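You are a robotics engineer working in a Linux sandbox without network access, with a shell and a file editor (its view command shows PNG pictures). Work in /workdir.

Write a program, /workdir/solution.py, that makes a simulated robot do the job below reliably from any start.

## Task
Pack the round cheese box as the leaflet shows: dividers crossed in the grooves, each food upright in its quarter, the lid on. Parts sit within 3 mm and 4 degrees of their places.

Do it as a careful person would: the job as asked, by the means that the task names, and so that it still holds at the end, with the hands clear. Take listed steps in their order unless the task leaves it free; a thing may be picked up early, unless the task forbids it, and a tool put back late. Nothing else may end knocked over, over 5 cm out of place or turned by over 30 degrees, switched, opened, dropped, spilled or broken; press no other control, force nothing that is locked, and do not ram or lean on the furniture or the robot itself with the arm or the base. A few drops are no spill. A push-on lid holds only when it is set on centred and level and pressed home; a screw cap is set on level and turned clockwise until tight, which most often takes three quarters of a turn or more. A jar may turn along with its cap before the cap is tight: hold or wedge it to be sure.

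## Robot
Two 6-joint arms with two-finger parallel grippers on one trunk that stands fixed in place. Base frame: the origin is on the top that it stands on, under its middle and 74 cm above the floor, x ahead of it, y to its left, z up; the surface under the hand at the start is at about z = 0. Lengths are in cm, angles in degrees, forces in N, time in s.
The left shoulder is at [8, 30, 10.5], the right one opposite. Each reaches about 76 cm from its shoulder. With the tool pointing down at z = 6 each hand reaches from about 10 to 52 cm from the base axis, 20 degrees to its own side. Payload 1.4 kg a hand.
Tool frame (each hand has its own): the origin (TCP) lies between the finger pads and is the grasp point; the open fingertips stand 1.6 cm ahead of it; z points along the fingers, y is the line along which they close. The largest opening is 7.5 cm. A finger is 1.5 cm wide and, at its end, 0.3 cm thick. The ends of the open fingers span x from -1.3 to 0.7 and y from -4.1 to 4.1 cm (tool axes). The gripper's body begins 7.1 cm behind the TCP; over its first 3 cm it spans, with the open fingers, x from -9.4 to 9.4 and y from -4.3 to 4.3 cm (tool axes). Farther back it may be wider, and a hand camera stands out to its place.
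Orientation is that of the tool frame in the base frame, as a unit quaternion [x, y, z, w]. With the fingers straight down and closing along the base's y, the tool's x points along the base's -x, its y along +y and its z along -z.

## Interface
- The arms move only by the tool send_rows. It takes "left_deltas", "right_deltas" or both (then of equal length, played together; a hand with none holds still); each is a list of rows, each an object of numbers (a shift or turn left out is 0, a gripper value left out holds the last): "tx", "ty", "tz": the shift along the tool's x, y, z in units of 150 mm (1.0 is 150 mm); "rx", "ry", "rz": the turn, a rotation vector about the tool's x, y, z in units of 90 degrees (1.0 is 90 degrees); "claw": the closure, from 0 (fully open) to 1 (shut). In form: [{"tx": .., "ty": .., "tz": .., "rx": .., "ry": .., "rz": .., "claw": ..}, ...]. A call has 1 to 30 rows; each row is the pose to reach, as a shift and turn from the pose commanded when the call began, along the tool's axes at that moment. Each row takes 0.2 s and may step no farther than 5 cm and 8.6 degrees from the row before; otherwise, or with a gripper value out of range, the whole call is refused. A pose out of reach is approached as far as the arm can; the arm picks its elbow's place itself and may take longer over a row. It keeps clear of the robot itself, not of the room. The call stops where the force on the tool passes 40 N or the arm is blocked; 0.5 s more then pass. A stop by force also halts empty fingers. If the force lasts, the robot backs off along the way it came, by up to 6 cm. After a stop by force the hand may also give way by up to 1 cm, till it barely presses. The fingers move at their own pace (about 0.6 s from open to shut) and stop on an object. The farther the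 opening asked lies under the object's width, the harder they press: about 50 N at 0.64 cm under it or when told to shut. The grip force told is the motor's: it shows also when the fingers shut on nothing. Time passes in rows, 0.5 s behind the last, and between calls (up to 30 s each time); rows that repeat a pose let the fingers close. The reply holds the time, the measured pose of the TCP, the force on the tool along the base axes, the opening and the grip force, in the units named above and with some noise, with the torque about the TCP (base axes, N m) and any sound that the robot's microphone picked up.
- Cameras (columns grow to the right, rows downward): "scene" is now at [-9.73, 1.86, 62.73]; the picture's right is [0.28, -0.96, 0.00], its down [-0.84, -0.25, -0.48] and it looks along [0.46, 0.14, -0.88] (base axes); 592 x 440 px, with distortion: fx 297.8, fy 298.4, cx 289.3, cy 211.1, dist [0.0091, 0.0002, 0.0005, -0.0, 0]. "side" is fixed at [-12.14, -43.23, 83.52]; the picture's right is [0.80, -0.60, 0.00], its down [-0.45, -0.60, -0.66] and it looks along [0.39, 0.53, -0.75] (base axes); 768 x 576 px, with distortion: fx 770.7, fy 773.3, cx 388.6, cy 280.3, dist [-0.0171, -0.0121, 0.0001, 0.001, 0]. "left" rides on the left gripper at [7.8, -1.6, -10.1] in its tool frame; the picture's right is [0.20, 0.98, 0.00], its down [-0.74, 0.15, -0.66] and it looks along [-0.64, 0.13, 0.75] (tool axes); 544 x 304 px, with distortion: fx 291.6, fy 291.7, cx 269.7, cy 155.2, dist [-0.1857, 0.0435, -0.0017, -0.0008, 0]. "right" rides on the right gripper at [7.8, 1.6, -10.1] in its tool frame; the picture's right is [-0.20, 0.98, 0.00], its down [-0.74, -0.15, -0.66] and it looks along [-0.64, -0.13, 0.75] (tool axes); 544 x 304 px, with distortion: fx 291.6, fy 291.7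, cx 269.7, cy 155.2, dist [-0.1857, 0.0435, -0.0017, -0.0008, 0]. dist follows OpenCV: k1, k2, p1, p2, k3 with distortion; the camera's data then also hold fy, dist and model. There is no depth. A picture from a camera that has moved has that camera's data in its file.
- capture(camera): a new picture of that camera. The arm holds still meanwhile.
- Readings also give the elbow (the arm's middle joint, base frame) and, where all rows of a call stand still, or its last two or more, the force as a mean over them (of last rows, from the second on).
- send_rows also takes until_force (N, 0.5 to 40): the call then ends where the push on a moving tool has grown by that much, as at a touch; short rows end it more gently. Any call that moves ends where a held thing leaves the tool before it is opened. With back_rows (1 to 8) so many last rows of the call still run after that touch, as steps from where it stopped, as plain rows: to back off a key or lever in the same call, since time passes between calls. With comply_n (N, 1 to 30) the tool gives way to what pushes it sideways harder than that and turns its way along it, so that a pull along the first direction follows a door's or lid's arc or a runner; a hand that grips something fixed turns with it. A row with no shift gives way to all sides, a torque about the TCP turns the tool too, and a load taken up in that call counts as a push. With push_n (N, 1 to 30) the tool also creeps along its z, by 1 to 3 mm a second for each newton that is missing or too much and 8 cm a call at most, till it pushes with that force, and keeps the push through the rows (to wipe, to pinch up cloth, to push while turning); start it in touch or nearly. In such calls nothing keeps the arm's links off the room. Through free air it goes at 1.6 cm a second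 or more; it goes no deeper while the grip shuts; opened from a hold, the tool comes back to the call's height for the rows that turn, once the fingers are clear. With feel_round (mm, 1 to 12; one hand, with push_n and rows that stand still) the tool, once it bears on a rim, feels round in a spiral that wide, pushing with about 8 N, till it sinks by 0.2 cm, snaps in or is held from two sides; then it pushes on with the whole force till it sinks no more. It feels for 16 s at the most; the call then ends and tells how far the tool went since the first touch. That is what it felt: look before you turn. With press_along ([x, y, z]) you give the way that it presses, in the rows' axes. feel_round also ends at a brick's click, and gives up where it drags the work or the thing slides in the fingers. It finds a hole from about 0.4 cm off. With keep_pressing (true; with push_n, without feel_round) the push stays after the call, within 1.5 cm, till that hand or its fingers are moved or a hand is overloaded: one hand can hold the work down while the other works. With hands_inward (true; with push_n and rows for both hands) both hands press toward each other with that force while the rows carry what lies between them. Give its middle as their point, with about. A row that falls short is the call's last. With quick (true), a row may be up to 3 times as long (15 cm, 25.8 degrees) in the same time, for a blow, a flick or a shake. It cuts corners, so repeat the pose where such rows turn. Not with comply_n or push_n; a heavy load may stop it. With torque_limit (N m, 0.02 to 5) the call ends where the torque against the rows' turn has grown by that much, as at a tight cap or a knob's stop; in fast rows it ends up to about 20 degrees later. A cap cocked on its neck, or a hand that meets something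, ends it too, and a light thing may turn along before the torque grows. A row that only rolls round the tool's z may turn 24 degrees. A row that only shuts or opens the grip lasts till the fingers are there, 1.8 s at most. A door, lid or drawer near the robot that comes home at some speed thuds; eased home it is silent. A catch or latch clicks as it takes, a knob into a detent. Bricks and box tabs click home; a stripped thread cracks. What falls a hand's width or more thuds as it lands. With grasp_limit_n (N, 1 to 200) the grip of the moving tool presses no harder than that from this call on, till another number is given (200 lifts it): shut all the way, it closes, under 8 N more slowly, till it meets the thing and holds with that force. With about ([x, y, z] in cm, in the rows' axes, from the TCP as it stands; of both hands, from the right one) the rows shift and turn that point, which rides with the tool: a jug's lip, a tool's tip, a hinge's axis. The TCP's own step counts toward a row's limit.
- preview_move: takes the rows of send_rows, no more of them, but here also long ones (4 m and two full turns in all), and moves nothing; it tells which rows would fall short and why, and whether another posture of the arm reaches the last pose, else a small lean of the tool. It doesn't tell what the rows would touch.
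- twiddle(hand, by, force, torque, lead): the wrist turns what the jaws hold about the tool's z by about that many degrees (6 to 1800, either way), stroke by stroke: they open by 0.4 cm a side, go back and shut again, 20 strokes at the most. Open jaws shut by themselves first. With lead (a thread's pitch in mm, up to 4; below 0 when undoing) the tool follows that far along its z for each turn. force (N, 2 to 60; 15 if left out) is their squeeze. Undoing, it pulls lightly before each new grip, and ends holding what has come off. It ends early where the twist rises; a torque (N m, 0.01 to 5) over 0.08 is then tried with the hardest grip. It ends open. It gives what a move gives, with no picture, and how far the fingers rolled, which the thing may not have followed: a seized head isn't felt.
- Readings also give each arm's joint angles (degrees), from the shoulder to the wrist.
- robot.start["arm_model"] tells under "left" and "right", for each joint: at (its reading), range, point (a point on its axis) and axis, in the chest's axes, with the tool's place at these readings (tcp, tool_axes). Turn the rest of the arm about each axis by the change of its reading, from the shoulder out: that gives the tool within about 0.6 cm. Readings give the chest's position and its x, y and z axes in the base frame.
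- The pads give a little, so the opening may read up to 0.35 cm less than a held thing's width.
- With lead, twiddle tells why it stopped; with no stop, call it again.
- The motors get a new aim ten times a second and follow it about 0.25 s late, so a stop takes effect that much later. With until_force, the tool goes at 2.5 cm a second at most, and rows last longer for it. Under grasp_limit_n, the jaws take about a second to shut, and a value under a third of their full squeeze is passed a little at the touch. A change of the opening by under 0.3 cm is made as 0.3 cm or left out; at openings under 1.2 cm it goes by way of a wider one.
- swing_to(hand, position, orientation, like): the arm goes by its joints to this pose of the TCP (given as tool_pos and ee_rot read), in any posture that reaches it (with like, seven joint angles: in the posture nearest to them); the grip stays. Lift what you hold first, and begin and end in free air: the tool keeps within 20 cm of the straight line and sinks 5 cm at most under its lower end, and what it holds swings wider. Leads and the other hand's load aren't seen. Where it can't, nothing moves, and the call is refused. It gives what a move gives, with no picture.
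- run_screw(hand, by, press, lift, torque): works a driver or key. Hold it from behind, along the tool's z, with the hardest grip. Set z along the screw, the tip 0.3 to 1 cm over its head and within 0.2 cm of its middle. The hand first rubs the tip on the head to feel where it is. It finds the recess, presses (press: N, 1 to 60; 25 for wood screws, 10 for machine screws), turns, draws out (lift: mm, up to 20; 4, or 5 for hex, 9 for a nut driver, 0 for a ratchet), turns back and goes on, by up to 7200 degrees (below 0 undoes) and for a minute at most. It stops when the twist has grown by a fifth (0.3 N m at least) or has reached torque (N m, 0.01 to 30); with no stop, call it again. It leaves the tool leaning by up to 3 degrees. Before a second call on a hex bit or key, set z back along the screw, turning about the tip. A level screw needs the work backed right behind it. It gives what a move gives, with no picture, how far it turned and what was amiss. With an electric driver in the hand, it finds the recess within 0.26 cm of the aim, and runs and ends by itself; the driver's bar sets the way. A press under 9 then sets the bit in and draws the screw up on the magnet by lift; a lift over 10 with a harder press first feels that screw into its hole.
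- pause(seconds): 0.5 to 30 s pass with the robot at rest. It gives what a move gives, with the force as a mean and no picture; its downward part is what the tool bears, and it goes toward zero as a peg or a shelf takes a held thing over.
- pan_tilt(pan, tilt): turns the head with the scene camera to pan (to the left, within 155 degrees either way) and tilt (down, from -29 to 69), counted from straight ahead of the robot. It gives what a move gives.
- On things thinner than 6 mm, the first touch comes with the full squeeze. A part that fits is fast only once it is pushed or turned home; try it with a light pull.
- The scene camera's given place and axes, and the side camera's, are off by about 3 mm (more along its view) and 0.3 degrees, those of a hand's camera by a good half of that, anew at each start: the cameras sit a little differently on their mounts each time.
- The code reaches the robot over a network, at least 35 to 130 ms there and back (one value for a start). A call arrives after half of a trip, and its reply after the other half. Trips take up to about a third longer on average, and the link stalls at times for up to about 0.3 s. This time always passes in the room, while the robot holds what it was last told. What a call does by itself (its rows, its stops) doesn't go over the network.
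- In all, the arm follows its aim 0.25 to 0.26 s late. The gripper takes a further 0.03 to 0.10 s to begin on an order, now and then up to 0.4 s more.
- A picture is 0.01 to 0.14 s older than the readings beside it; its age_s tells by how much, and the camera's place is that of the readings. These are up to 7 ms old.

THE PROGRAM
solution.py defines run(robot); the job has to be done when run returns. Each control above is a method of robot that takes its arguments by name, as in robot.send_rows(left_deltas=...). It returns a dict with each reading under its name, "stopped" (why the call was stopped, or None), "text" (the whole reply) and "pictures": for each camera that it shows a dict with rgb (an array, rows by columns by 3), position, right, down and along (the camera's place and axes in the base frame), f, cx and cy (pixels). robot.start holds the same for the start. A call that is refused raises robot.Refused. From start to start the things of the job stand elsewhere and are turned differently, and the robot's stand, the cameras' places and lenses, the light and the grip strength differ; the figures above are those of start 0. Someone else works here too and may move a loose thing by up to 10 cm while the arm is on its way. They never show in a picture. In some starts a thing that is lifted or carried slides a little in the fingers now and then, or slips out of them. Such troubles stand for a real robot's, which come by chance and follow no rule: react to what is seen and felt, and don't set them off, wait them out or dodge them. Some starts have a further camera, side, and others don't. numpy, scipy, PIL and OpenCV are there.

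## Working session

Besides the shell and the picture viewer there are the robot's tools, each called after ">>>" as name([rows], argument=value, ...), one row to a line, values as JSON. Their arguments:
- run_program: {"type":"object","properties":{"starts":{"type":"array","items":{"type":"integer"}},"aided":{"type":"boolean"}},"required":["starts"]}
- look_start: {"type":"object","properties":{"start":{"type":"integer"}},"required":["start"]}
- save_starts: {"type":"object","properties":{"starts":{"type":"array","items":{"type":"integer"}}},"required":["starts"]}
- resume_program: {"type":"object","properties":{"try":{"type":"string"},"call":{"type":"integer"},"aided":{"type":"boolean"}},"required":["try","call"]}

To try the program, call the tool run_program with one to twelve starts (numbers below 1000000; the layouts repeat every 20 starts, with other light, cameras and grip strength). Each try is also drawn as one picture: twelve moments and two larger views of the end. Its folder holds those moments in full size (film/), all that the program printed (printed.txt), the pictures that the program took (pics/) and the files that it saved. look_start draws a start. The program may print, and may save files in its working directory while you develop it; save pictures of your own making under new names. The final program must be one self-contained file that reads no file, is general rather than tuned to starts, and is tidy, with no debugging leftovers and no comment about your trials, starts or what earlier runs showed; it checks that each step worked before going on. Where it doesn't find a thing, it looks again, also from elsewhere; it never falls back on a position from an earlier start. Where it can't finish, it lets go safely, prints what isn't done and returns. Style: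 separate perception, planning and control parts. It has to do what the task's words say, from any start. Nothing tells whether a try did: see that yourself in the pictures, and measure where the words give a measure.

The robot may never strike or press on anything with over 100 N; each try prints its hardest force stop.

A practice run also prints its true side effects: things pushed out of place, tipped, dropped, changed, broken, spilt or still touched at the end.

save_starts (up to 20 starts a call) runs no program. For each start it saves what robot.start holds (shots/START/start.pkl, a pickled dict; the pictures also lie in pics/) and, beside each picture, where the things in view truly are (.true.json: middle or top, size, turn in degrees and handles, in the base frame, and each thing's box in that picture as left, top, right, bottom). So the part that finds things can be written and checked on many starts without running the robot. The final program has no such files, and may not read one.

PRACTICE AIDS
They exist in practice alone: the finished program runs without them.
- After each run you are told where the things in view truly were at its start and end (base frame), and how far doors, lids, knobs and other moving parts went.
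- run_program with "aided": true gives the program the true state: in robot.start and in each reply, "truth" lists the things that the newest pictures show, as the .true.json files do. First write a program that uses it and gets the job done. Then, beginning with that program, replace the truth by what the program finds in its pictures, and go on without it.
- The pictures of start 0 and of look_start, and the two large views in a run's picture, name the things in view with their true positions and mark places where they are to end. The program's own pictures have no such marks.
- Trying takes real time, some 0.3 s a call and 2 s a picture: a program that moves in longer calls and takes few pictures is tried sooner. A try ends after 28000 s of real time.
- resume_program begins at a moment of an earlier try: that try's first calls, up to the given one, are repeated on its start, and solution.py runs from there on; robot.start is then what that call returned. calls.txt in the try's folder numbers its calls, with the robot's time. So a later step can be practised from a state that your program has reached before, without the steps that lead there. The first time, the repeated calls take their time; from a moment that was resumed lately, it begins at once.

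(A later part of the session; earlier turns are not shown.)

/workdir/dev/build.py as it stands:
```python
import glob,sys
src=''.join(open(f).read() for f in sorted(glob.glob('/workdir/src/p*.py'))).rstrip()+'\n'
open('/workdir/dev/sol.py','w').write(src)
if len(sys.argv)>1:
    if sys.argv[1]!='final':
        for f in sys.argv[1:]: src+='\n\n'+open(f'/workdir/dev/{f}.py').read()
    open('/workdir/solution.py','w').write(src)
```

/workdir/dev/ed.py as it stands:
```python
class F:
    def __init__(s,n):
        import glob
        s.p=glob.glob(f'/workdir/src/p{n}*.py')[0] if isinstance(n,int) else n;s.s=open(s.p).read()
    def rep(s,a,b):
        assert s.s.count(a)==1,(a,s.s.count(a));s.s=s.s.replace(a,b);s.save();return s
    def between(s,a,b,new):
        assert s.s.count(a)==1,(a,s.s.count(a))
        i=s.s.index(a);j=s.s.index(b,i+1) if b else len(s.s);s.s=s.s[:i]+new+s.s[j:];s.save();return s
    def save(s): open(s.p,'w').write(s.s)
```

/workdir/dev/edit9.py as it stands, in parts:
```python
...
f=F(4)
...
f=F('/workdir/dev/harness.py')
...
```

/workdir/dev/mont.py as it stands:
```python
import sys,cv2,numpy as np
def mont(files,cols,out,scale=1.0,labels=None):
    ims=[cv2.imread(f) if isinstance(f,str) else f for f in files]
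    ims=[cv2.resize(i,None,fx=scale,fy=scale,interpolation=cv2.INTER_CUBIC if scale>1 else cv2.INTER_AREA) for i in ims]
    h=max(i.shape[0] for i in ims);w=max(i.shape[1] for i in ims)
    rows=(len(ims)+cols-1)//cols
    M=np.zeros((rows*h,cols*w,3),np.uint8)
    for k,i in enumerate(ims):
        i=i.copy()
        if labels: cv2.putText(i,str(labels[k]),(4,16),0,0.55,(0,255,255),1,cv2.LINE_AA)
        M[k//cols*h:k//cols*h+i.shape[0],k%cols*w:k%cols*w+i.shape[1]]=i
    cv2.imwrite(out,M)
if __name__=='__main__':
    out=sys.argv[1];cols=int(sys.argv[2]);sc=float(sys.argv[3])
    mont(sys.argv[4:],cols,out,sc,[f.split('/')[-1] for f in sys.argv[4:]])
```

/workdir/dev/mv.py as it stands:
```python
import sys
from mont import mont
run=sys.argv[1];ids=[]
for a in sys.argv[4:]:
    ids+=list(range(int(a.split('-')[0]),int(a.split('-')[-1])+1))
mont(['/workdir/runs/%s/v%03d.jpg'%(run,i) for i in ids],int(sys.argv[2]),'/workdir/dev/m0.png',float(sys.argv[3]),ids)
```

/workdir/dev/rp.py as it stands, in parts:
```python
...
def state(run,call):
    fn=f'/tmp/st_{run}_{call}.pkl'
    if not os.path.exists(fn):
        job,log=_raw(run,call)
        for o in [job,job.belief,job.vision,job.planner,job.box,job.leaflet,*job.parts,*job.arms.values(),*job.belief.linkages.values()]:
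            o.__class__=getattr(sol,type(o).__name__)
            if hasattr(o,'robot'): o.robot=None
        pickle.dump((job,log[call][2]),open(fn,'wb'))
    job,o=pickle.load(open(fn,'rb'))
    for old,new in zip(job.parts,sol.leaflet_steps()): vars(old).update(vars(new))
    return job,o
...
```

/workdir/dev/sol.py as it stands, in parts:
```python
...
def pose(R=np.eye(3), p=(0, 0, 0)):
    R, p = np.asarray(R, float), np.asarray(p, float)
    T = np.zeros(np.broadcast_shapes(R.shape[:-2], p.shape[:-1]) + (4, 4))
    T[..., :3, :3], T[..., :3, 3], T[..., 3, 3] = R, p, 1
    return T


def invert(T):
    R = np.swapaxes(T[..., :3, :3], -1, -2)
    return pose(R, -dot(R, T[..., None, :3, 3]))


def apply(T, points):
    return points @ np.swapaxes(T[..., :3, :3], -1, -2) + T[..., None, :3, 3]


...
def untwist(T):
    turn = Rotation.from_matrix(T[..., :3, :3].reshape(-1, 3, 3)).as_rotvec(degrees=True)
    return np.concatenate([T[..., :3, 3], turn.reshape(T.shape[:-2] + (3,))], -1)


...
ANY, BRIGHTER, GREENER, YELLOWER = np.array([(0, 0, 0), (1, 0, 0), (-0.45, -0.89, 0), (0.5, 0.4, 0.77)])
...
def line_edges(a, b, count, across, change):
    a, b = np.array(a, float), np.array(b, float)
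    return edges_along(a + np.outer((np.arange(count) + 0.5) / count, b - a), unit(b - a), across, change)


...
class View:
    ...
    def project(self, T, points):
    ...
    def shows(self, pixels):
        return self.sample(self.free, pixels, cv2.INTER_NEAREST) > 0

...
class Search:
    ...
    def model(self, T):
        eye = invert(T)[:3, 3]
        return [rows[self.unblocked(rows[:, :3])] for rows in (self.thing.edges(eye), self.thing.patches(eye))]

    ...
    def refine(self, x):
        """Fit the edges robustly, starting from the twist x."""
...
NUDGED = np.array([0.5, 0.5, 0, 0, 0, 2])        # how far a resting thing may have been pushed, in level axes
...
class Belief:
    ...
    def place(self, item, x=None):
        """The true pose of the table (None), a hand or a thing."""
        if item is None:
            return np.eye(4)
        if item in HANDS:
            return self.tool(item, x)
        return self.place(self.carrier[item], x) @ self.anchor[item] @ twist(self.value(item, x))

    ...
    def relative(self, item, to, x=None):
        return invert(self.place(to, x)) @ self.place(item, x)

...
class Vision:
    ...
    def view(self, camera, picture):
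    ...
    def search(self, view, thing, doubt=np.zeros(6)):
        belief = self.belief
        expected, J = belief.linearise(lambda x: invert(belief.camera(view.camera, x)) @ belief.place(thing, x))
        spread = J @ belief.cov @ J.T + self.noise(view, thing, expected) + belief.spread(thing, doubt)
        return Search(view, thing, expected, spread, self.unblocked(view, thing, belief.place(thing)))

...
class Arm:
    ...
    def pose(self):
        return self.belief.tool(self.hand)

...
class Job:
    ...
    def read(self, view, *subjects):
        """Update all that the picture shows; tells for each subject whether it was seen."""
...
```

>>> run_program(starts=[121,122,123,124,140,149], aided=true)

```text
start 121: the program ran to its end; ended at 399 s after 208 calls; force stops 0; side effects: none; picture: runs/019_start121/film.png
truly, at the start (base frame, cm): round cheese box middle [31.4, 9.9, 2.8], turned -83.0 degrees; notched divider middle [39.0, -14.5, 2.6], turned -74.0 degrees; notched divider middle [43.3, -13.3, 2.6], turned -74.0 degrees; waxed cheddar truckle middle [24.9, -23.9, 2.3], turned -74.0 degrees; cracker stack middle [22.1, -14.3, 2.5], turned -74.0 degrees; herb goat cheese middle [33.2, -21.4, 2.2], turned -74.0 degrees; fig chutney jar middle [30.4, -11.8, 2.6], turned -74.0 degrees; round box lid middle [34.7, 37.0, 2.4], turned -89.0 degrees; lid tray middle [34.7, 37.0, 0.6], turned -89.0 degrees; picnic tray middle [32.6, -16.4, 1.0], turned -74.0 degrees; picnic cheese box leaflet middle [61.4, 10.8, 13.3], turned -93.0 degrees
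truly, at the end (base frame, cm): round cheese box middle [38.6, 11.9, 2.8], turned -83.0 degrees; notched divider middle [38.7, 11.9, 2.7], turned -83.0 degrees; notched divider middle [38.7, 11.8, 2.7], turned 7.0 degrees; waxed cheddar truckle middle [42.3, 9.0, 2.4], turned -56.0 degrees; cracker stack middle [41.4, 15.5, 2.6], turned -18.0 degrees; herb goat cheese middle [35.0, 14.5, 2.3], turned -1.0 degrees; fig chutney jar middle [35.7, 8.2, 2.7], turned -55.0 degrees; round box lid middle [38.7, 11.9, 6.4], turned -135.0 degrees; green napkin middle [22.9, 79.6, 2.0], its own corners [[13.5, 75.9, 0.1], [18.8, 86.7, 0.1], [20.7, 83.2, 2.9], [32.3, 69.1, 0.1]], 25% lying open; picnic tray middle [32.6, -16.4, 1.0], turned -74.0 degrees
A 0.00/-0.00/0.0 B 0.00/-0.00/0.0 ch 0.10/0.00/0.0 cr 0.09/0.00/0.0 go 0.04/0.00/0.0 ja 0.03/0.00/0.0 li 0.09/-0.01/0.5 t399 cpu47 pics76 calls208

start 122: the program ran to its end; ended at 443 s after 233 calls; force stops 0; side effects: none; picture: runs/019_start122/film.png
truly, at the start (base frame, cm): round cheese box middle [27.7, 15.6, 2.8], turned -87.0 degrees; notched divider middle [35.5, -12.6, 2.6], turned -89.0 degrees; notched divider middle [40.0, -12.5, 2.6], turned -89.0 degrees; waxed cheddar truckle middle [19.4, -17.8, 2.3], turned -89.0 degrees; cracker stack middle [19.3, -7.8, 2.5], turned -89.0 degrees; herb goat cheese middle [28.1, -17.7, 2.2], turned -89.0 degrees; fig chutney jar middle [28.0, -7.7, 2.6], turned -89.0 degrees; round box lid middle [28.6, 40.5, 2.4], turned -93.0 degrees; lid tray middle [28.6, 40.5, 0.6], turned -93.0 degrees; picnic cheese box leaflet middle [54.8, 13.1, 13.3], turned -91.0 degrees; picnic tray middle [28.8, -12.6, 1.0], turned -89.0 degrees
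truly, at the end (base frame, cm): round cheese box middle [27.6, 15.6, 2.8], turned -87.0 degrees; notched divider middle [27.7, 15.6, 2.7], turned -87.0 degrees; notched divider middle [27.7, 15.5, 2.7], turned 3.0 degrees; waxed cheddar truckle middle [31.0, 12.5, 2.4], turned -56.0 degrees; cracker stack middle [30.7, 18.9, 2.6], turned 28.0 degrees; herb goat cheese middle [24.3, 18.5, 2.3], turned -31.0 degrees; fig chutney jar middle [24.6, 12.2, 2.7], turned -89.0 degrees; round box lid middle [27.6, 15.5, 6.4], turned -151.0 degrees; green napkin middle [17.9, 84.6, 2.0], its own corners [[8.5, 80.9, 0.1], [13.8, 91.7, 0.1], [15.7, 88.2, 2.9], [27.3, 74.1, 0.1]], 25% lying open; picnic tray middle [28.8, -12.6, 1.0], turned -89.0 degrees
A 0.00/-0.00/0.0 B 0.00/-0.00/0.0 ch 0.25/-0.00/0.0 cr 0.06/0.01/0.0 go 0.13/0.00/0.0 ja 0.11/0.00/0.0 ch 0.09/-0.00/0.0 li 0.12/0.01/0.3 t443 cpu58 pics86 calls233

start 123: the program ran to its end; ended at 400 s after 213 calls; force stops 0; side effects: none; picture: runs/019_start123/film.png
truly, at the start (base frame, cm): round cheese box middle [30.7, 10.2, 2.8], turned -94.0 degrees; notched divider middle [39.7, -17.1, 2.6], turned -91.0 degrees; notched divider middle [44.2, -17.2, 2.6], turned -91.0 degrees; waxed cheddar truckle middle [23.4, -21.8, 2.3], turned -91.0 degrees; cracker stack middle [23.6, -11.8, 2.5], turned -91.0 degrees; herb goat cheese middle [32.1, -22.0, 2.2], turned -91.0 degrees; fig chutney jar middle [32.3, -12.0, 2.6], turned -91.0 degrees; round box lid middle [33.1, 34.8, 2.4], turned -88.0 degrees; lid tray middle [33.1, 34.8, 0.6], turned -88.0 degrees; picnic tray middle [33.0, -17.0, 1.0], turned -91.0 degrees; picnic cheese box leaflet middle [59.8, 11.6, 13.3], turned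 -90.0 degrees
truly, at the end (base frame, cm): round cheese box middle [30.7, 10.3, 2.8], turned -94.0 degrees; notched divider middle [30.7, 10.4, 2.7], turned -94.0 degrees; notched divider middle [30.7, 10.4, 2.7], turned 176.0 degrees; waxed cheddar truckle middle [33.7, 6.8, 2.4], turned -16.0 degrees; cracker stack middle [34.2, 13.4, 2.6], turned 15.0 degrees; herb goat cheese middle [27.8, 13.7, 2.3], turned -30.0 degrees; fig chutney jar middle [27.3, 7.3, 2.7], turned -79.0 degrees; round box lid middle [30.7, 10.4, 6.4], turned -133.0 degrees; picnic tray middle [33.0, -17.0, 1.0], turned -91.0 degrees; green napkin middle [22.9, 79.6, 2.0], its own corners [[13.5, 75.9, 0.1], [18.8, 86.7, 0.1], [20.7, 83.2, 2.9], [32.3, 69.1, 0.1]], 25% lying open
A 0.00/-0.00/0.0 B 0.00/0.00/0.0 ch 0.03/0.00/0.0 cr 0.06/0.00/0.0 go 0.04/0.00/0.0 ja 0.09/0.01/0.0 li 0.24/-0.00/0.5 t400 cpu49 pics76 calls213

start 124: the program ran to its end; ended at 413 s after 214 calls; force stops 0; side effects: none; picture: runs/019_start124/film.png
truly, at the start (base frame, cm): round cheese box middle [27.4, 16.6, 2.8], turned -97.0 degrees; notched divider middle [34.2, -12.2, 2.6], turned -93.0 degrees; notched divider middle [38.7, -12.4, 2.6], turned -93.0 degrees; waxed cheddar truckle middle [17.7, -16.4, 2.3], turned -93.0 degrees; cracker stack middle [18.2, -6.5, 2.5], turned -93.0 degrees; herb goat cheese middle [26.4, -16.9, 2.2], turned -93.0 degrees; fig chutney jar middle [26.9, -6.9, 2.6], turned -93.0 degrees; round box lid middle [28.0, 41.8, 2.4], turned -89.0 degrees; lid tray middle [28.0, 41.8, 0.6], turned -89.0 degrees; picnic cheese box leaflet middle [55.9, 14.3, 13.3], turned -92.0 degrees; picnic tray middle [27.5, -11.9, 1.0], turned -93.0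 degrees
truly, at the end (base frame, cm): round cheese box middle [27.5, 16.5, 2.8], turned -97.0 degrees; notched divider middle [27.6, 16.5, 2.7], turned -97.0 degrees; notched divider middle [27.6, 16.5, 2.7], turned -7.0 degrees; waxed cheddar truckle middle [30.4, 12.8, 2.4], turned -61.0 degrees; cracker stack middle [31.1, 19.3, 2.6], turned 16.0 degrees; herb goat cheese middle [24.8, 20.2, 2.3], turned -81.0 degrees; fig chutney jar middle [23.9, 13.7, 2.7], turned -101.0 degrees; round box lid middle [27.5, 16.6, 6.4], turned -150.0 degrees; green napkin middle [17.9, 84.6, 2.0], its own corners [[8.5, 80.9, 0.1], [13.8, 91.7, 0.1], [15.7, 88.2, 2.9], [27.3, 74.1, 0.1]], 25% lying open; picnic tray middle [27.5, -11.9, 1.0], turned -93.0 degrees
A 0.00/0.00/0.0 B 0.00/0.00/0.0 ch 0.07/0.00/0.0 cr 0.03/0.00/0.0 go 0.08/0.00/0.0 ja 0.09/0.01/0.0 li 0.20/-0.02/0.3 t413 cpu48 pics76 calls214

start 140: the program ran to its end; ended at 449 s after 234 calls; force stops 0; side effects: none; picture: runs/019_start140/film.png
truly, at the start (base frame, cm): round cheese box middle [28.3, 14.6, 2.8], turned -62.0 degrees; notched divider middle [35.5, -11.7, 2.6], turned -90.0 degrees; notched divider middle [40.0, -11.7, 2.6], turned -90.0 degrees; waxed cheddar truckle middle [19.3, -16.6, 2.3], turned -90.0 degrees; cracker stack middle [19.3, -6.6, 2.5], turned -90.0 degrees; herb goat cheese middle [28.0, -16.6, 2.2], turned -90.0 degrees; fig chutney jar middle [28.0, -6.6, 2.6], turned -90.0 degrees; round box lid middle [29.3, 42.5, 2.4], turned -91.0 degrees; lid tray middle [29.3, 42.5, 0.6], turned -91.0 degrees; picnic cheese box leaflet middle [56.8, 14.6, 13.3], turned -93.0 degrees; picnic tray middle [28.8, -11.6, 1.0], turned -90.0 degrees
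truly, at the end (base frame, cm): round cheese box middle [28.3, 14.6, 2.8], turned -63.0 degrees; notched divider middle [28.3, 14.7, 2.7], turned -63.0 degrees; notched divider middle [28.3, 14.6, 2.7], turned -153.0 degrees; waxed cheddar truckle middle [32.6, 13.2, 2.4], turned -36.0 degrees; cracker stack middle [29.7, 19.1, 2.6], turned -127.0 degrees; herb goat cheese middle [23.8, 15.9, 2.3], turned -42.0 degrees; fig chutney jar middle [26.9, 10.3, 2.7], turned -64.0 degrees; round box lid middle [28.3, 14.7, 6.4], turned -154.0 degrees; green napkin middle [17.9, 84.6, 2.0], its own corners [[8.5, 80.9, 0.1], [13.8, 91.7, 0.1], [15.7, 88.2, 2.9], [27.3, 74.1, 0.1]], 25% lying open; picnic tray middle [28.8, -11.6, 1.0], turned -90.0 degrees
A 0.00/-0.00/0.0 B 0.00/-0.00/0.0 ch 0.29/-0.00/0.0 cr 0.05/0.00/0.0 go 0.03/0.00/0.0 ja 0.11/0.01/0.0 ch 0.06/0.00/0.0 li 0.11/0.06/0.3 t449 cpu55 pics86 calls234

start 149: the program ran to its end; ended at 398 s after 216 calls; force stops 0; side effects: none; picture: runs/019_start149/film.png
truly, at the start (base frame, cm): round cheese box middle [31.6, 11.7, 2.8], turned -99.0 degrees; notched divider middle [40.0, -18.6, 2.6], turned -99.0 degrees; notched divider middle [44.5, -19.2, 2.6], turned -99.0 degrees; waxed cheddar truckle middle [23.3, -21.1, 2.3], turned -99.0 degrees; cracker stack middle [24.7, -11.2, 2.5], turned -99.0 degrees; herb goat cheese middle [31.9, -22.4, 2.2], turned -99.0 degrees; fig chutney jar middle [33.3, -12.5, 2.6], turned -99.0 degrees; round box lid middle [33.9, 35.0, 2.4], turned -89.0 degrees; lid tray middle [33.9, 35.0, 0.6], turned -89.0 degrees; picnic tray middle [33.4, -17.6, 1.0], turned -99.0 degrees; picnic cheese box leaflet middle [59.1, 10.0, 13.3],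 turned -90.0 degrees
truly, at the end (base frame, cm): round cheese box middle [31.7, 11.8, 2.8], turned -99.0 degrees; notched divider middle [31.8, 11.9, 2.7], turned -99.0 degrees; notched divider middle [31.8, 11.8, 2.7], turned 171.0 degrees; waxed cheddar truckle middle [34.3, 8.1, 2.4], turned -28.0 degrees; cracker stack middle [35.5, 14.5, 2.6], turned 2.0 degrees; herb goat cheese middle [29.1, 15.4, 2.3], turned -41.0 degrees; fig chutney jar middle [28.0, 9.0, 2.7], turned -89.0 degrees; round box lid middle [31.7, 11.8, 6.4], turned -129.0 degrees; picnic tray middle [33.4, -17.6, 1.0], turned -99.0 degrees; green napkin middle [22.9, 79.6, 2.0], its own corners [[13.5, 75.9, 0.1], [18.8, 86.7, 0.1], [20.7, 83.2, 2.9], [32.3, 69.1, 0.1]], 25% lying open
A 0.00/-0.00/0.0 B 0.00/-0.00/0.0 ch 0.07/-0.00/0.0 cr 0.01/0.00/0.0 go 0.11/0.00/0.0 ja 0.08/0.00/0.0 li 0.16/-0.01/0.4 t398 cpu50 pics76 calls216
```

```bash
cd /workdir/runs; for r in 019*; do echo $r; awk '/> pack [AB]/{p=1;printf "\n  "$3": "} /> pack [a-z]/{p=0} /PIC/{c=substr($3,1,1)} p&&/obs [AB] ok/{match($0,/err \[[^]]*\] tilt[0-9]*/);e=substr($0,RSTART+4,RLENGTH-4);printf "%s%s ",c,e}' $r/dev.txt | sed 's/tilt//g; s/0\././g' | cut -c1-260; echo; done
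```

```text
019_start121

  A: l[.07 -.05 .01] 0 l[-.39 -.10 .01] 0 l[-.36 -.05 .04] 0 s[-.20 -.04 .06] 0 l[-.32 -.03 .21] 0 s[-.22 -.02 .18] 0 s[-.07 -.02 .08] 0 l[-.01 -.01 .09] 0 s[-.02 -.01 .09] 0 l[.00 .04 .11] 0 s[-.03 .04 .13] 0 l[-.12 .01 -.15] 0 
  B: l[-.03 .11 -.01] 180 l[-.47 .02 -.01] 180 l[-.16 .06 .11] 179 s[-.09 .06 .11] 179 l[.02 -.13 .18] 179 r[-.04 .06 -.09] 179 l[-.03 -.01 .03] 179 r[-.04 .01 .03] 179 l[-.02 -.07 .02] 180 r[-.02 -.05 .02] 180 l[-.11 -.08 .02] 180 

019_start122

  A: r[.08 .02 .01] 0 r[.07 .01 .01] 0 r[-.05 .01 -.04] 0 s[-.01 .03 -.02] 0 r[-.07 .10 -.03] 1 s[-.05 .11 -.02] 1 s[-.02 .11 .00] 1 r[-.02 .03 -.00] 0 s[.02 .03 .03] 0 r[-.01 -.05 .04] 0 s[.00 -.05 .05] 0 r[.07 .08 -.16] 0 
  B: l[.07 -.07 -.01] 180 l[-.33 .00 -.01] 180 l[-.09 -.12 .06] 180 s[-.02 -.12 .07] 180 l[-.06 -.11 .11] 180 r[-.11 .06 -.00] 179 l[-.06 .05 .04] 180 r[-.06 .04 .05] 180 l[-.07 -.02 .00] 180 r[-.07 -.03 .01] 180 l[-.12 -.07 -.14] 180 

019_start123

  A: r[.02 .17 .02] 0 r[.01 .16 .02] 0 r[.13 .12 .03] 0 s[.12 .13 .04] 0 r[.02 -.01 .04] 5 s[.01 -.01 .04] 5 s[.00 -.00 .03] 5 r[.01 .02 -.00] 0 s[.02 .02 .01] 0 r[.01 .03 .02] 0 s[.03 .03 .02] 0 r[.04 -.03 -.07] 0 r[-.06 -.00 -.16] 0 
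  B: r[.01 .15 -.03] 180 r[.02 .15 -.04] 180 r[.03 .10 .72] 178 s[-.06 .09 .21] 178 r[.01 .03 .15] 180 s[.01 -.06 .25] 180 r[.00 .11 .17] 178 s[.00 .08 .16] 178 r[.02 .00 .24] 179 s[.02 .01 .24] 179 r[-.01 .01 .04] 180 

019_start124

  A: r[.12 -.15 .01] 0 r[.11 -.16 .02] 0 r[.03 -.05 .03] 1 s[.03 -.04 .04] 1 r[-.07 .02 .34] 3 s[-.03 .02 .30] 3 s[.01 .02 .09] 3 r[.02 -.01 .14] 1 s[.03 -.02 .16] 1 r[.04 -.05 .09] 0 s[.01 -.04 .07] 0 r[.01 -.10 -.01] 0 
  B: l[.13 -.11 -.01] 180 l[-.33 -.13 -.02] 180 l[-.15 -.09 .02] 180 s[-.02 -.10 .02] 180 l[.02 -.13 .09] 180 r[-.00 -.10 .09] 180 l[-.02 -.13 .13] 180 r[-.01 -.10 .10] 180 l[.01 -.04 .03] 180 r[.01 -.03 .03] 180 l[-.01 -.10 -.16] 180 

019_start140

  A: l[.13 .05 -.00] 0 l[.12 .05 -.00] 0 l[.12 .12 -.05] 0 s[.15 .11 -.03] 0 l[.04 .02 .10] 0 s[.06 .03 .10] 0 s[.10 .03 .13] 0 l[.12 -.00 .10] 1 s[.12 .00 .10] 1 l[.13 .04 .07] 0 s[.13 .04 .10] 0 l[.01 -.14 -.15] 0 
  B: r[.11 .01 -.06] 180 r[.10 .01 -.05] 180 r[.06 .10 -.06] 179 s[.09 .09 -.05] 179 r[-.03 .02 .04] 180 r[.04 -.00 .11] 180 r[.01 .07 .08] 180 r[.07 -.13 -.18] 180 

019_start149

  A: r[.08 -.02 .01] 0 r[.08 -.02 .01] 0 r[-.04 -.01 .34] 20 s[.08 .02 .05] 20 r[.11 -.00 .15] 2 s[.09 .01 .08] 2 s[.04 .01 .01] 2 r[.05 -.00 -.02] 0 s[.06 .00 -.01] 0 r[.05 .10 -.02] 1 s[.07 .10 .00] 1 r[.01 .00 -.12] 0 
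  B: r[.13 .06 -.03] 180 r[.14 .06 -.03] 180 r[-.05 .08 -.00] 180 s[-.02 .08 .00] 180 r[.06 .10 .38] 177 s[.04 .10 .35] 177 r[-.02 .08 .24] 178 s[-.02 .06 .24] 178 r[.09 .03 .24] 180 s[.09 .01 .26] 180 r[.02 .01 -.15] 180 
```

View /workdir/runs/019_start121/film.png

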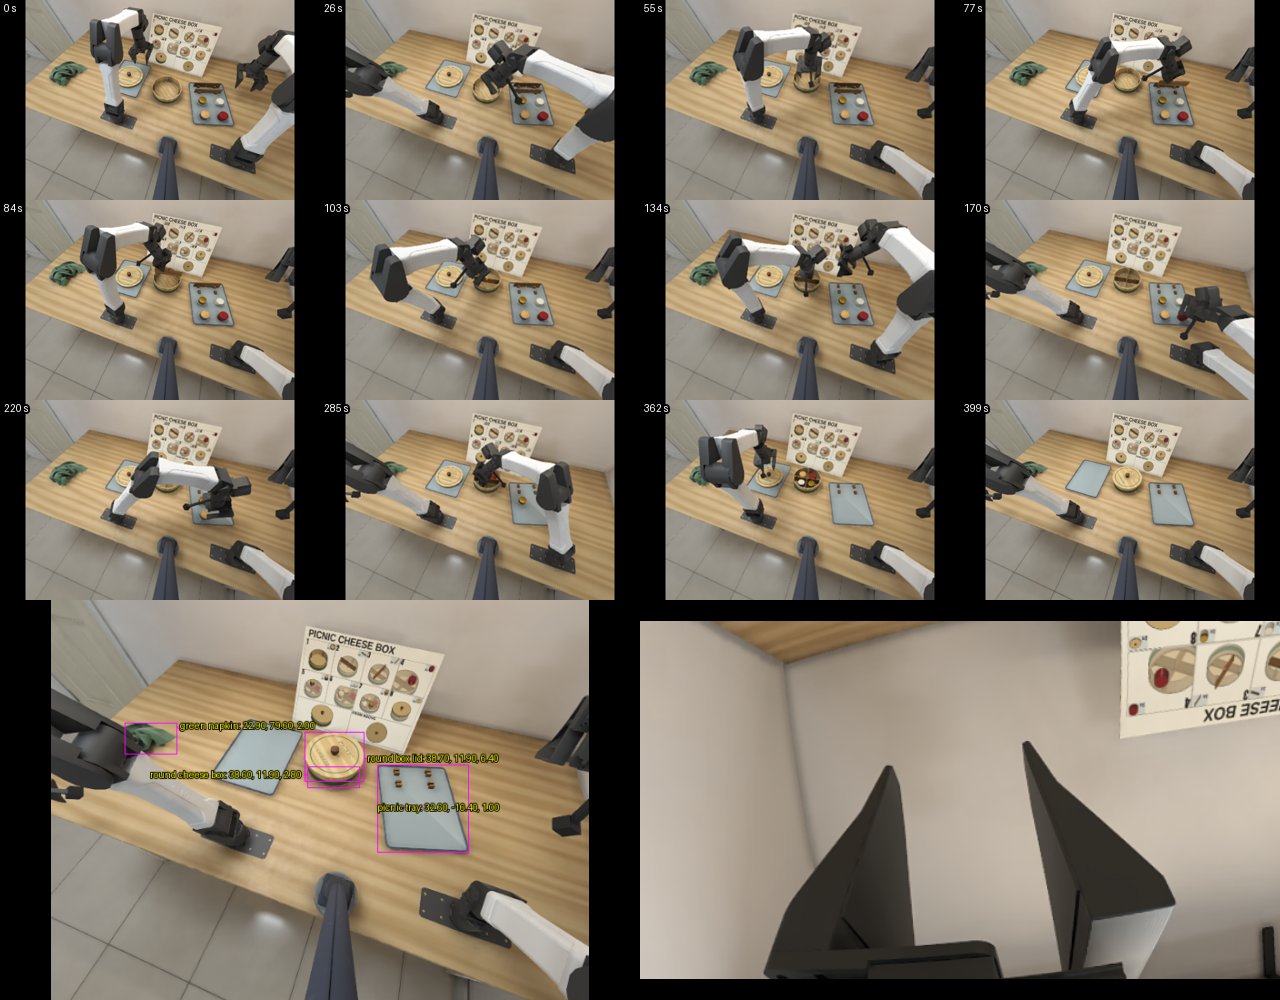

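```bash
cd /workdir/dev; grep -n "obs box\|PIC\|> take\|> carry\|> push\|SETBACK" ../runs/019_start121/dev.txt | sed -n 8,60p | cut -c1-170; grep -n -B3 "off \[-0.[34]" ../runs/019_start12[124]/dev.txt | grep PIC | head
```

```text
44:  PIC 5 right #13
45:    obs box FAIL n348 q0.09 c0.76 off [-0.01 -0.05 -0.04] [-0.1 -0.1 -0.0] est [31.51 10.20 2.80] tilt0.0 yaw-83.3 TRUE [38.6 11.9 2.8] yaw-83.0
46:    obs box ok n260 q0.93 c0.88 off [-1.07 7.44 0.28] [0.3 0.0 0.1] est [38.51 12.11 2.80] tilt0.0 yaw-83.1 TRUE [38.6 11.9 2.8] yaw-83.0
53:  PIC 6 left #17
54:    obs box ok n330 q0.88 c0.88 off [-1.50 0.24 -1.70] [-0.0 5.1 -1.5] est [38.86 12.17 2.80] tilt0.0 yaw-83.1 TRUE [38.6 11.9 2.8] yaw-83.0
57:  PIC 7 left #19
58:    obs box ok n329 q0.80 c0.89 off [-0.07 0.13 0.25] [0.6 0.2 -0.1] est [38.89 12.13 2.80] tilt0.0 yaw-83.0 TRUE [38.6 11.9 2.8] yaw-83.0
61:  PIC 8 left #21
62:    obs box ok n312 q0.92 c0.92 off [0.12 -0.14 -0.14] [-0.4 0.1 0.2] est [38.89 12.14 2.79] tilt0.0 yaw-82.9 TRUE [38.6 11.9 2.8] yaw-83.0
65:   > take A left [-3.52 0.00 3.61]y0.0 p35.0 r0.0  4.790393362557178
68:    PIC 9 left #23
72:    PIC 10 left #25
87:  PIC 11 left #31
89:  PIC 12 scene #32
92:   > carry A [38.88 12.16 0.50]y97.0 p-0.0 r180.0 box
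95:    PIC 13 left #34
96:      obs box ok n288 q0.88 c0.80 off [-0.09 -0.09 -0.10] [-0.2 0.2 -0.0] est [38.88 12.16 2.80] tilt0.0 yaw-83.0 TRUE [38.6 11.9 2.8] yaw-83.0
98:   PIC 14 scene #35
99:     obs box ok n321 q0.68 c0.82 off [0.18 0.01 -0.13] [-0.0 -0.0 0.1] est [38.87 12.13 2.80] tilt0.0 yaw-82.9 TRUE [38.6 11.9 2.8] yaw-83.0
101:    PIC 15 scene #36
104:    PIC 16 scene #37
105:      obs box ok n320 q0.69 c0.82 off [0.13 0.02 -0.10] [-0.0 -0.0 0.0] est [38.84 12.08 2.80] tilt0.0 yaw-82.8 TRUE [38.6 11.9 2.8] yaw-83.0
110:     PIC 17 left #39
111:       obs box ok n314 q0.85 c0.80 off [0.02 -0.08 -0.02] [-0.1 -0.1 -0.1] est [38.83 12.08 2.80] tilt0.0 yaw-82.8 TRUE [38.6 11.9 2.8] yaw-83.0
113:     PIC 18 scene #40
114:       obs box ok n354 q0.68 c0.82 off [0.08 0.20 -0.39] [-0.1 0.0 0.8] est [38.82 12.07 2.80] tilt0.0 yaw-82.8 TRUE [38.6 11.9 2.8] yaw-83.0
124:    PIC 19 left #44
125:      obs box ok n286 q0.85 c0.82 off [0.10 -0.12 0.00] [-0.1 -0.1 -0.2] est [38.81 12.07 2.80] tilt0.0 yaw-82.8 TRUE [38.6 11.9 2.8] yaw-83.0
127:    PIC 20 scene #45
128:      obs box ok n346 q0.66 c0.82 off [0.04 0.12 -0.33] [-0.1 -0.0 0.0] est [38.81 12.07 2.80] tilt0.1 yaw-82.8 TRUE [38.6 11.9 2.8] yaw-83.0
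130:   > push [38.31 15.95 3.89]y-82.7 p35.6 r-0.1 5
132:   PIC 21 left #47
133:     obs box ok n206 q0.83 c0.91 off [0.07 -0.05 -0.01] [-0.0 -0.1 -0.0] est [38.80 12.07 2.80] tilt0.1 yaw-82.8 TRUE [38.6 11.9 2.8] yaw-83.0
145:    PIC 22 left #51
146:      obs box ok n324 q0.84 c0.87 off [-0.06 -0.00 0.12] [0.2 0.1 -0.4] est [38.80 12.07 2.80] tilt0.1 yaw-82.8 TRUE [38.6 11.9 2.8] yaw-83.0
151:   > take B left [-3.52 0.00 3.61]y0.0 p35.0 r0.0  4.813217414340912
154:    PIC 23 left #53
158:    PIC 24 left #55
175:  PIC 25 left #62
177:  PIC 26 scene #63
180:   > carry B [38.80 12.07 0.50]y-172.8 p0.0 r-179.9 box
183:    PIC 27 left #65
184:      obs box ok n246 q0.82 c0.68 off [-0.29 0.20 0.15] [0.1 -0.1 -0.1] est [38.81 12.07 2.80] tilt0.1 yaw-82.8 TRUE [38.6 11.9 2.8] yaw-83.0
186:   PIC 28 scene #66
187:     obs box ok n234 q0.66 c0.83 off [-0.05 -0.12 -0.12] [-0.0 -0.0 0.5] est [38.81 12.07 2.80] tilt0.1 yaw-82.8 TRUE [38.6 11.9 2.8] yaw-83.0
192:    PIC 29 right #68
193:      obs box ok n297 q0.85 c0.94 off [-0.11 -0.33 -0.48] [-0.5 -0.4 0.5] est [38.81 12.09 2.80] tilt0.1 yaw-82.8 TRUE [38.6 11.9 2.8] yaw-83.0
198:     PIC 30 left #70
199:       obs box ok n237 q0.86 c0.78 off [0.07 -0.13 0.05] [0.1 0.1 -0.3] est [38.81 12.09 2.80] tilt0.1 yaw-82.8 TRUE [38.6 11.9 2.8] yaw-83.0
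201:     PIC 31 right #71
202:       obs box ok n213 q0.79 c0.92 off [-0.05 -0.02 -0.06] [0.0 0.1 0.7] est [38.81 12.09 2.80] tilt0.1 yaw-82.8 TRUE [38.6 11.9 2.8] yaw-83.0
208:    PIC 32 left #73
209:      obs box ok n237 q0.83 c0.77 off [0.04 -0.07 0.09] [0.1 0.1 -0.3] est [38.80 12.10 2.80] tilt0.1 yaw-82.8 TRUE [38.6 11.9 2.8] yaw-83.0
../runs/019_start121/dev.txt-72-    PIC 10 left #25
../runs/019_start121/dev.txt-158-    PIC 24 left #55
../runs/019_start121/dev.txt-526-    PIC 67 left #186
../runs/019_start122/dev.txt-162-    PIC 24 left #59
../runs/019_start124/dev.txt-169-    PIC 24 left #62
```

```bash
cd /workdir/dev; sed -n 28,52p ../runs/019_start121/dev.txt | cut -c1-170; python mv.py 019_start121 2 1.0 4 5 9 10
```

```text
    obs jar ok n104 q0.67 c0.85 off [0.00 0.00 0.21] [-0.3 0.0 0.0] est [21.71 -0.84 2.53] tilt0.0 err [0.01 0.16 -0.06] tilt0
    DISCOVER jar [30.70 -11.49 2.54][0.00 -0.00 1.00] est [21.71 -0.84 2.53] tilt0.0 err [0.01 0.16 -0.06] tilt0
    obs lid ok n368 q0.84 c0.80 off [-0.00 0.00 0.15] [0.2 0.0 -0.0] est [-27.02 3.42 2.41] tilt0.0 err [0.08 0.12 0.00] tilt0
    DISCOVER lid [34.93 37.22 2.40][-0.00 -0.00 1.00] est [-27.02 3.42 2.41] tilt0.0 err [0.08 0.12 0.00] tilt0
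 > calibrate right
  > travel [25.69 2.80 13.85]y57.6 p22.0 r0.0
   #7 t26 r 21 rows  0.0 rd [25.88 3.17 14.65]y57.2 p23.7 r0.2 F [-1 -2 -2] w 7.49 0.0  
  PIC 2 right #8
    obs box ok n218 q0.91 c0.92 off [0.95 -0.57 -0.76] [-2.1 0.1 -1.5] est [31.52 10.18 2.80] tilt0.0 yaw-90.0 TRUE [31.4 9.9 2.8] yaw-83.0
  PIC 3 right #9
  > travel [31.65 4.87 11.96]y97.6 p15.0 r0.0
   #10 t30 r 11 rows  0.0 rd [31.71 4.24 12.54]y95.1 p16.4 r1.0 F [-2 -3 -1] w 7.49 0.1  
  PIC 4 right #11
    obs box ok n325 q0.86 c0.90 off [0.08 -0.02 -0.15] [-0.3 -0.2 -0.2] est [31.52 10.18 2.80] tilt0.0 yaw-83.9 TRUE [31.4 9.9 2.8] yaw-83.0
  > travel [24.09 8.54 11.52]y17.6 p25.0 r0.0
   #12 t35 r 21 rows  0.0 rd [24.14 8.38 11.61]y14.5 p24.6 r1.8 F [1 2 1] w 7.49 0.1  
  PIC 5 right #13
    obs box FAIL n348 q0.09 c0.76 off [-0.01 -0.05 -0.04] [-0.1 -0.1 -0.0] est [31.51 10.20 2.80] tilt0.0 yaw-83.3 TRUE [38.6 11.9 2.8] yaw-83.0
    obs box ok n260 q0.93 c0.88 off [-1.07 7.44 0.28] [0.3 0.0 0.1] est [38.51 12.11 2.80] tilt0.0 yaw-83.1 TRUE [38.6 11.9 2.8] yaw-83.0
 > calibrate left
  > travel [29.98 -30.01 30.00]y0.0 p50.0 r0.0
   #14 t41 r 25 rows   rd [29.96 -30.30 30.33]y-4.6 p50.2 r4.2 F [0 2 2] w 7.49 0.0  
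  > travel [30.16 15.81 14.02]y-28.4 p22.0 r0.0
   #15 t47 l 21 rows  0.0 rd [34.25 49.14 15.80]y35.2 p22.5 r-0.1 F [-1 -0 -0] w 7.49 0.1  
   #16 t51 l 20 rows  0.0 rd [30.56 15.61 14.74]y-28.1 p23.5 r-0.2 F [1 0 1] w 7.49 0.1  
```

View /workdir/dev/m0.png

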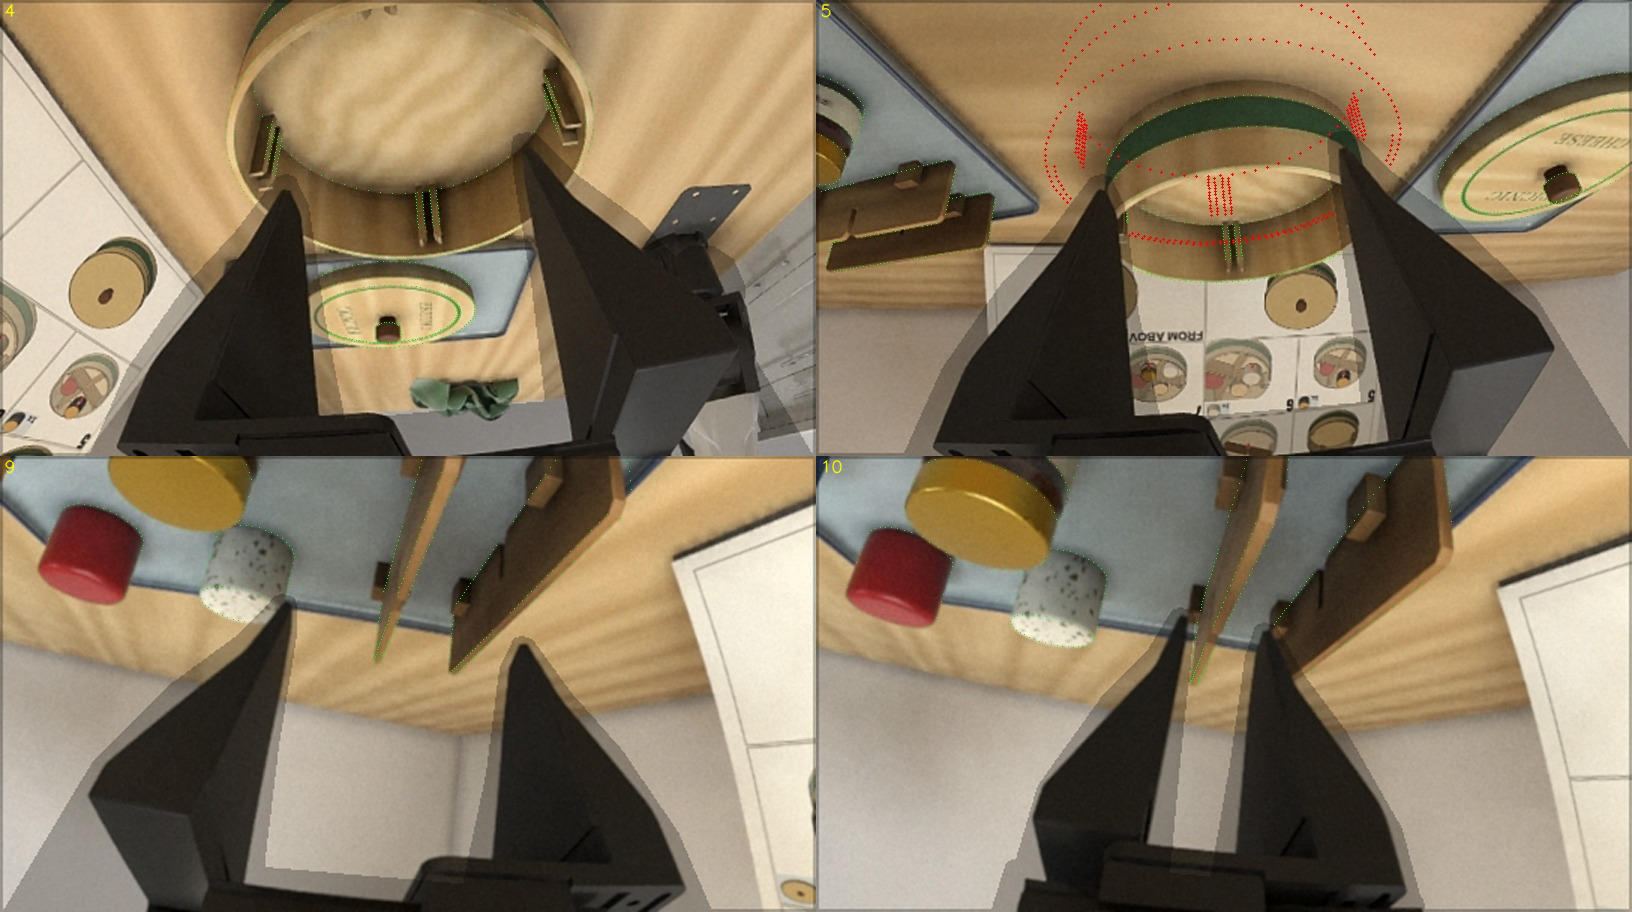

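```bash
cd /workdir/dev; cat > u5.py <<'E'
from rp import *
from sol import *
np.set_printoptions(precision=2,suppress=True,linewidth=200)
for run,call,k in (('019_start121',25,0),('019_start121',55,1),('019_start122',59,1),('019_start124',62,1)):
    job,o=state(run,call);B,V=job.belief,job.vision;d=job.dividers[k]
    v=V.view('left',o['pictures']['left']);T0=B.relative(d,job.box);r=job.read(v,d)
    print(run,call,r,untwist(invert(T0)@B.relative(d,job.box)),apply(invert(B.place(d)),v.pose[None,:3,3]))
E
python u5.py; python - <<'E'
from ed import F
F(1).rep('''            end = self.radius * out + (-near if out @ eye > self.radius else near)
            rows.append(line_edges(end + 0.4 * Z, end + 4.0 * Z, 12, out, ANY))
''','''            beyond = out @ eye - self.radius
            if abs(eye[1]) > -0.3 * beyond:  # at a grazing angle, the far end merges with the long edges
                end = self.radius * out + (-near if beyond > 0 else near)
                rows.append(line_edges(end + 0.4 * Z, end + 4.0 * Z, 12, out, ANY))
''')
E
python build.py; python u5.py
```

```text
Traceback (most recent call last):
  File "/workdir/dev/u5.py", line 5, in <module>
    job,o=state(run,call);B,V=job.belief,job.vision;d=job.dividers[k]
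          ~~~~~^^^^^^^^^^
  File "/workdir/dev/rp.py", line 29, in state
    pickle.dump((job,log[call][2]),open(fn,'wb'))
    ~~~~~~~~~~~^^^^^^^^^^^^^^^^^^^^^^^^^^^^^^^^^^
_pickle.PicklingError: Can't pickle <class 'Tray'>: attribute lookup Tray on builtins failed
Traceback (most recent call last):
  File "/workdir/dev/u5.py", line 5, in <module>
    job,o=state(run,call);B,V=job.belief,job.vision;d=job.dividers[k]
          ~~~~~^^^^^^^^^^
  File "/workdir/dev/rp.py", line 30, in state
    job,o=pickle.load(open(fn,'rb'))
          ~~~~~~~~~~~^^^^^^^^^^^^^^^
EOFError: Ran out of input
```

```bash
cd /workdir/dev; rm -f /tmp/st_019*; sed -i 's/\*job.belief.linkages.values()\]/*job.belief.linkages.values(),*getattr(job.belief,"trays",[])]/' rp.py; python u5.py; echo; sed -i 's/> -0.3 \* beyond/> -0.0 * beyond/' sol.py; python u5.py; python build.py
```

```text
019_start121 25 [True] [-0.49  0.03 -0.   -0.02 -0.    0.17] [[-15.41  -1.67  10.47]]
019_start121 55 [True] [-0.47 -0.01 -0.    0.01 -0.01  0.13] [[-15.4   -1.66  10.41]]
019_start122 59 [True] [-0.42  0.07  0.    0.01 -0.01  0.23] [[-15.4   -1.74  10.22]]
019_start124 62 [True] [-0.49  0.02 -0.    0.01 -0.01  0.18] [[-15.4   -1.71  10.41]]

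019_start121 25 [True] [-0.46  0.02 -0.   -0.01 -0.01  0.07] [[-15.43  -1.69  10.47]]
019_start121 55 [True] [-0.45 -0.02  0.    0.01 -0.01  0.09] [[-15.42  -1.67  10.4 ]]
019_start122 59 [True] [-0.4   0.05  0.    0.01 -0.02  0.14] [[-15.4   -1.75  10.22]]
019_start124 62 [True] [-0.46  0.01  0.    0.01 -0.02  0.1 ] [[-15.41  -1.71  10.4 ]]
```

```bash
cd /workdir/dev; cat > u6.py <<'E'
from rp import *
from sol import *
np.set_printoptions(precision=2,suppress=True,linewidth=200)
job,o=state('019_start121',25);B,V=job.belief,job.vision;d=job.dividers[0];p=o['pictures']['left']
v=V.view('left',p);s=V.search(v,d,NUDGED);f0=s.refine(np.zeros(6));f=s.run(V.random)
print(f0.edges_found,f0.edges_seen,f0.colour,untwist(invert(s.expected)@f0.pose));print(f.edges_found,f.edges_seen,f.colour,untwist(invert(s.expected)@f.pose))
print(np.diag(np.linalg.inv(f.information+1e-3*np.eye(6)))**.5, np.diag(f.information)**-.5)
ims=[]
for T in (s.expected,f.pose):
    im=cv2.resize(p['rgb'][...,::-1],None,fx=6,fy=6,interpolation=cv2.INTER_CUBIC);e=s.model(T)[0];q=v.project(T,e[:,:3])
    for a in q[v.shows(q)]: cv2.circle(im,tuple(np.round((a+.5)*6-.5).astype(int)),2,(255,0,255),-1)
    ims.append(im[:950,1400:2000])
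cv2.imwrite('m0.png',np.hstack(ims))
E
python u6.py
```

```text
0.7582840833301637 102 0.8890785884647343 [-0.45  0.09 -0.02 -0.1  -0.02  0.22]
0.7582840833301637 102 0.8890785884647343 [-0.45  0.09 -0.02 -0.1  -0.02  0.22]
[0.47 0.05 0.31 0.72 2.1  0.59] [0.1  0.01 0.03 0.11 0.33 0.08]
```

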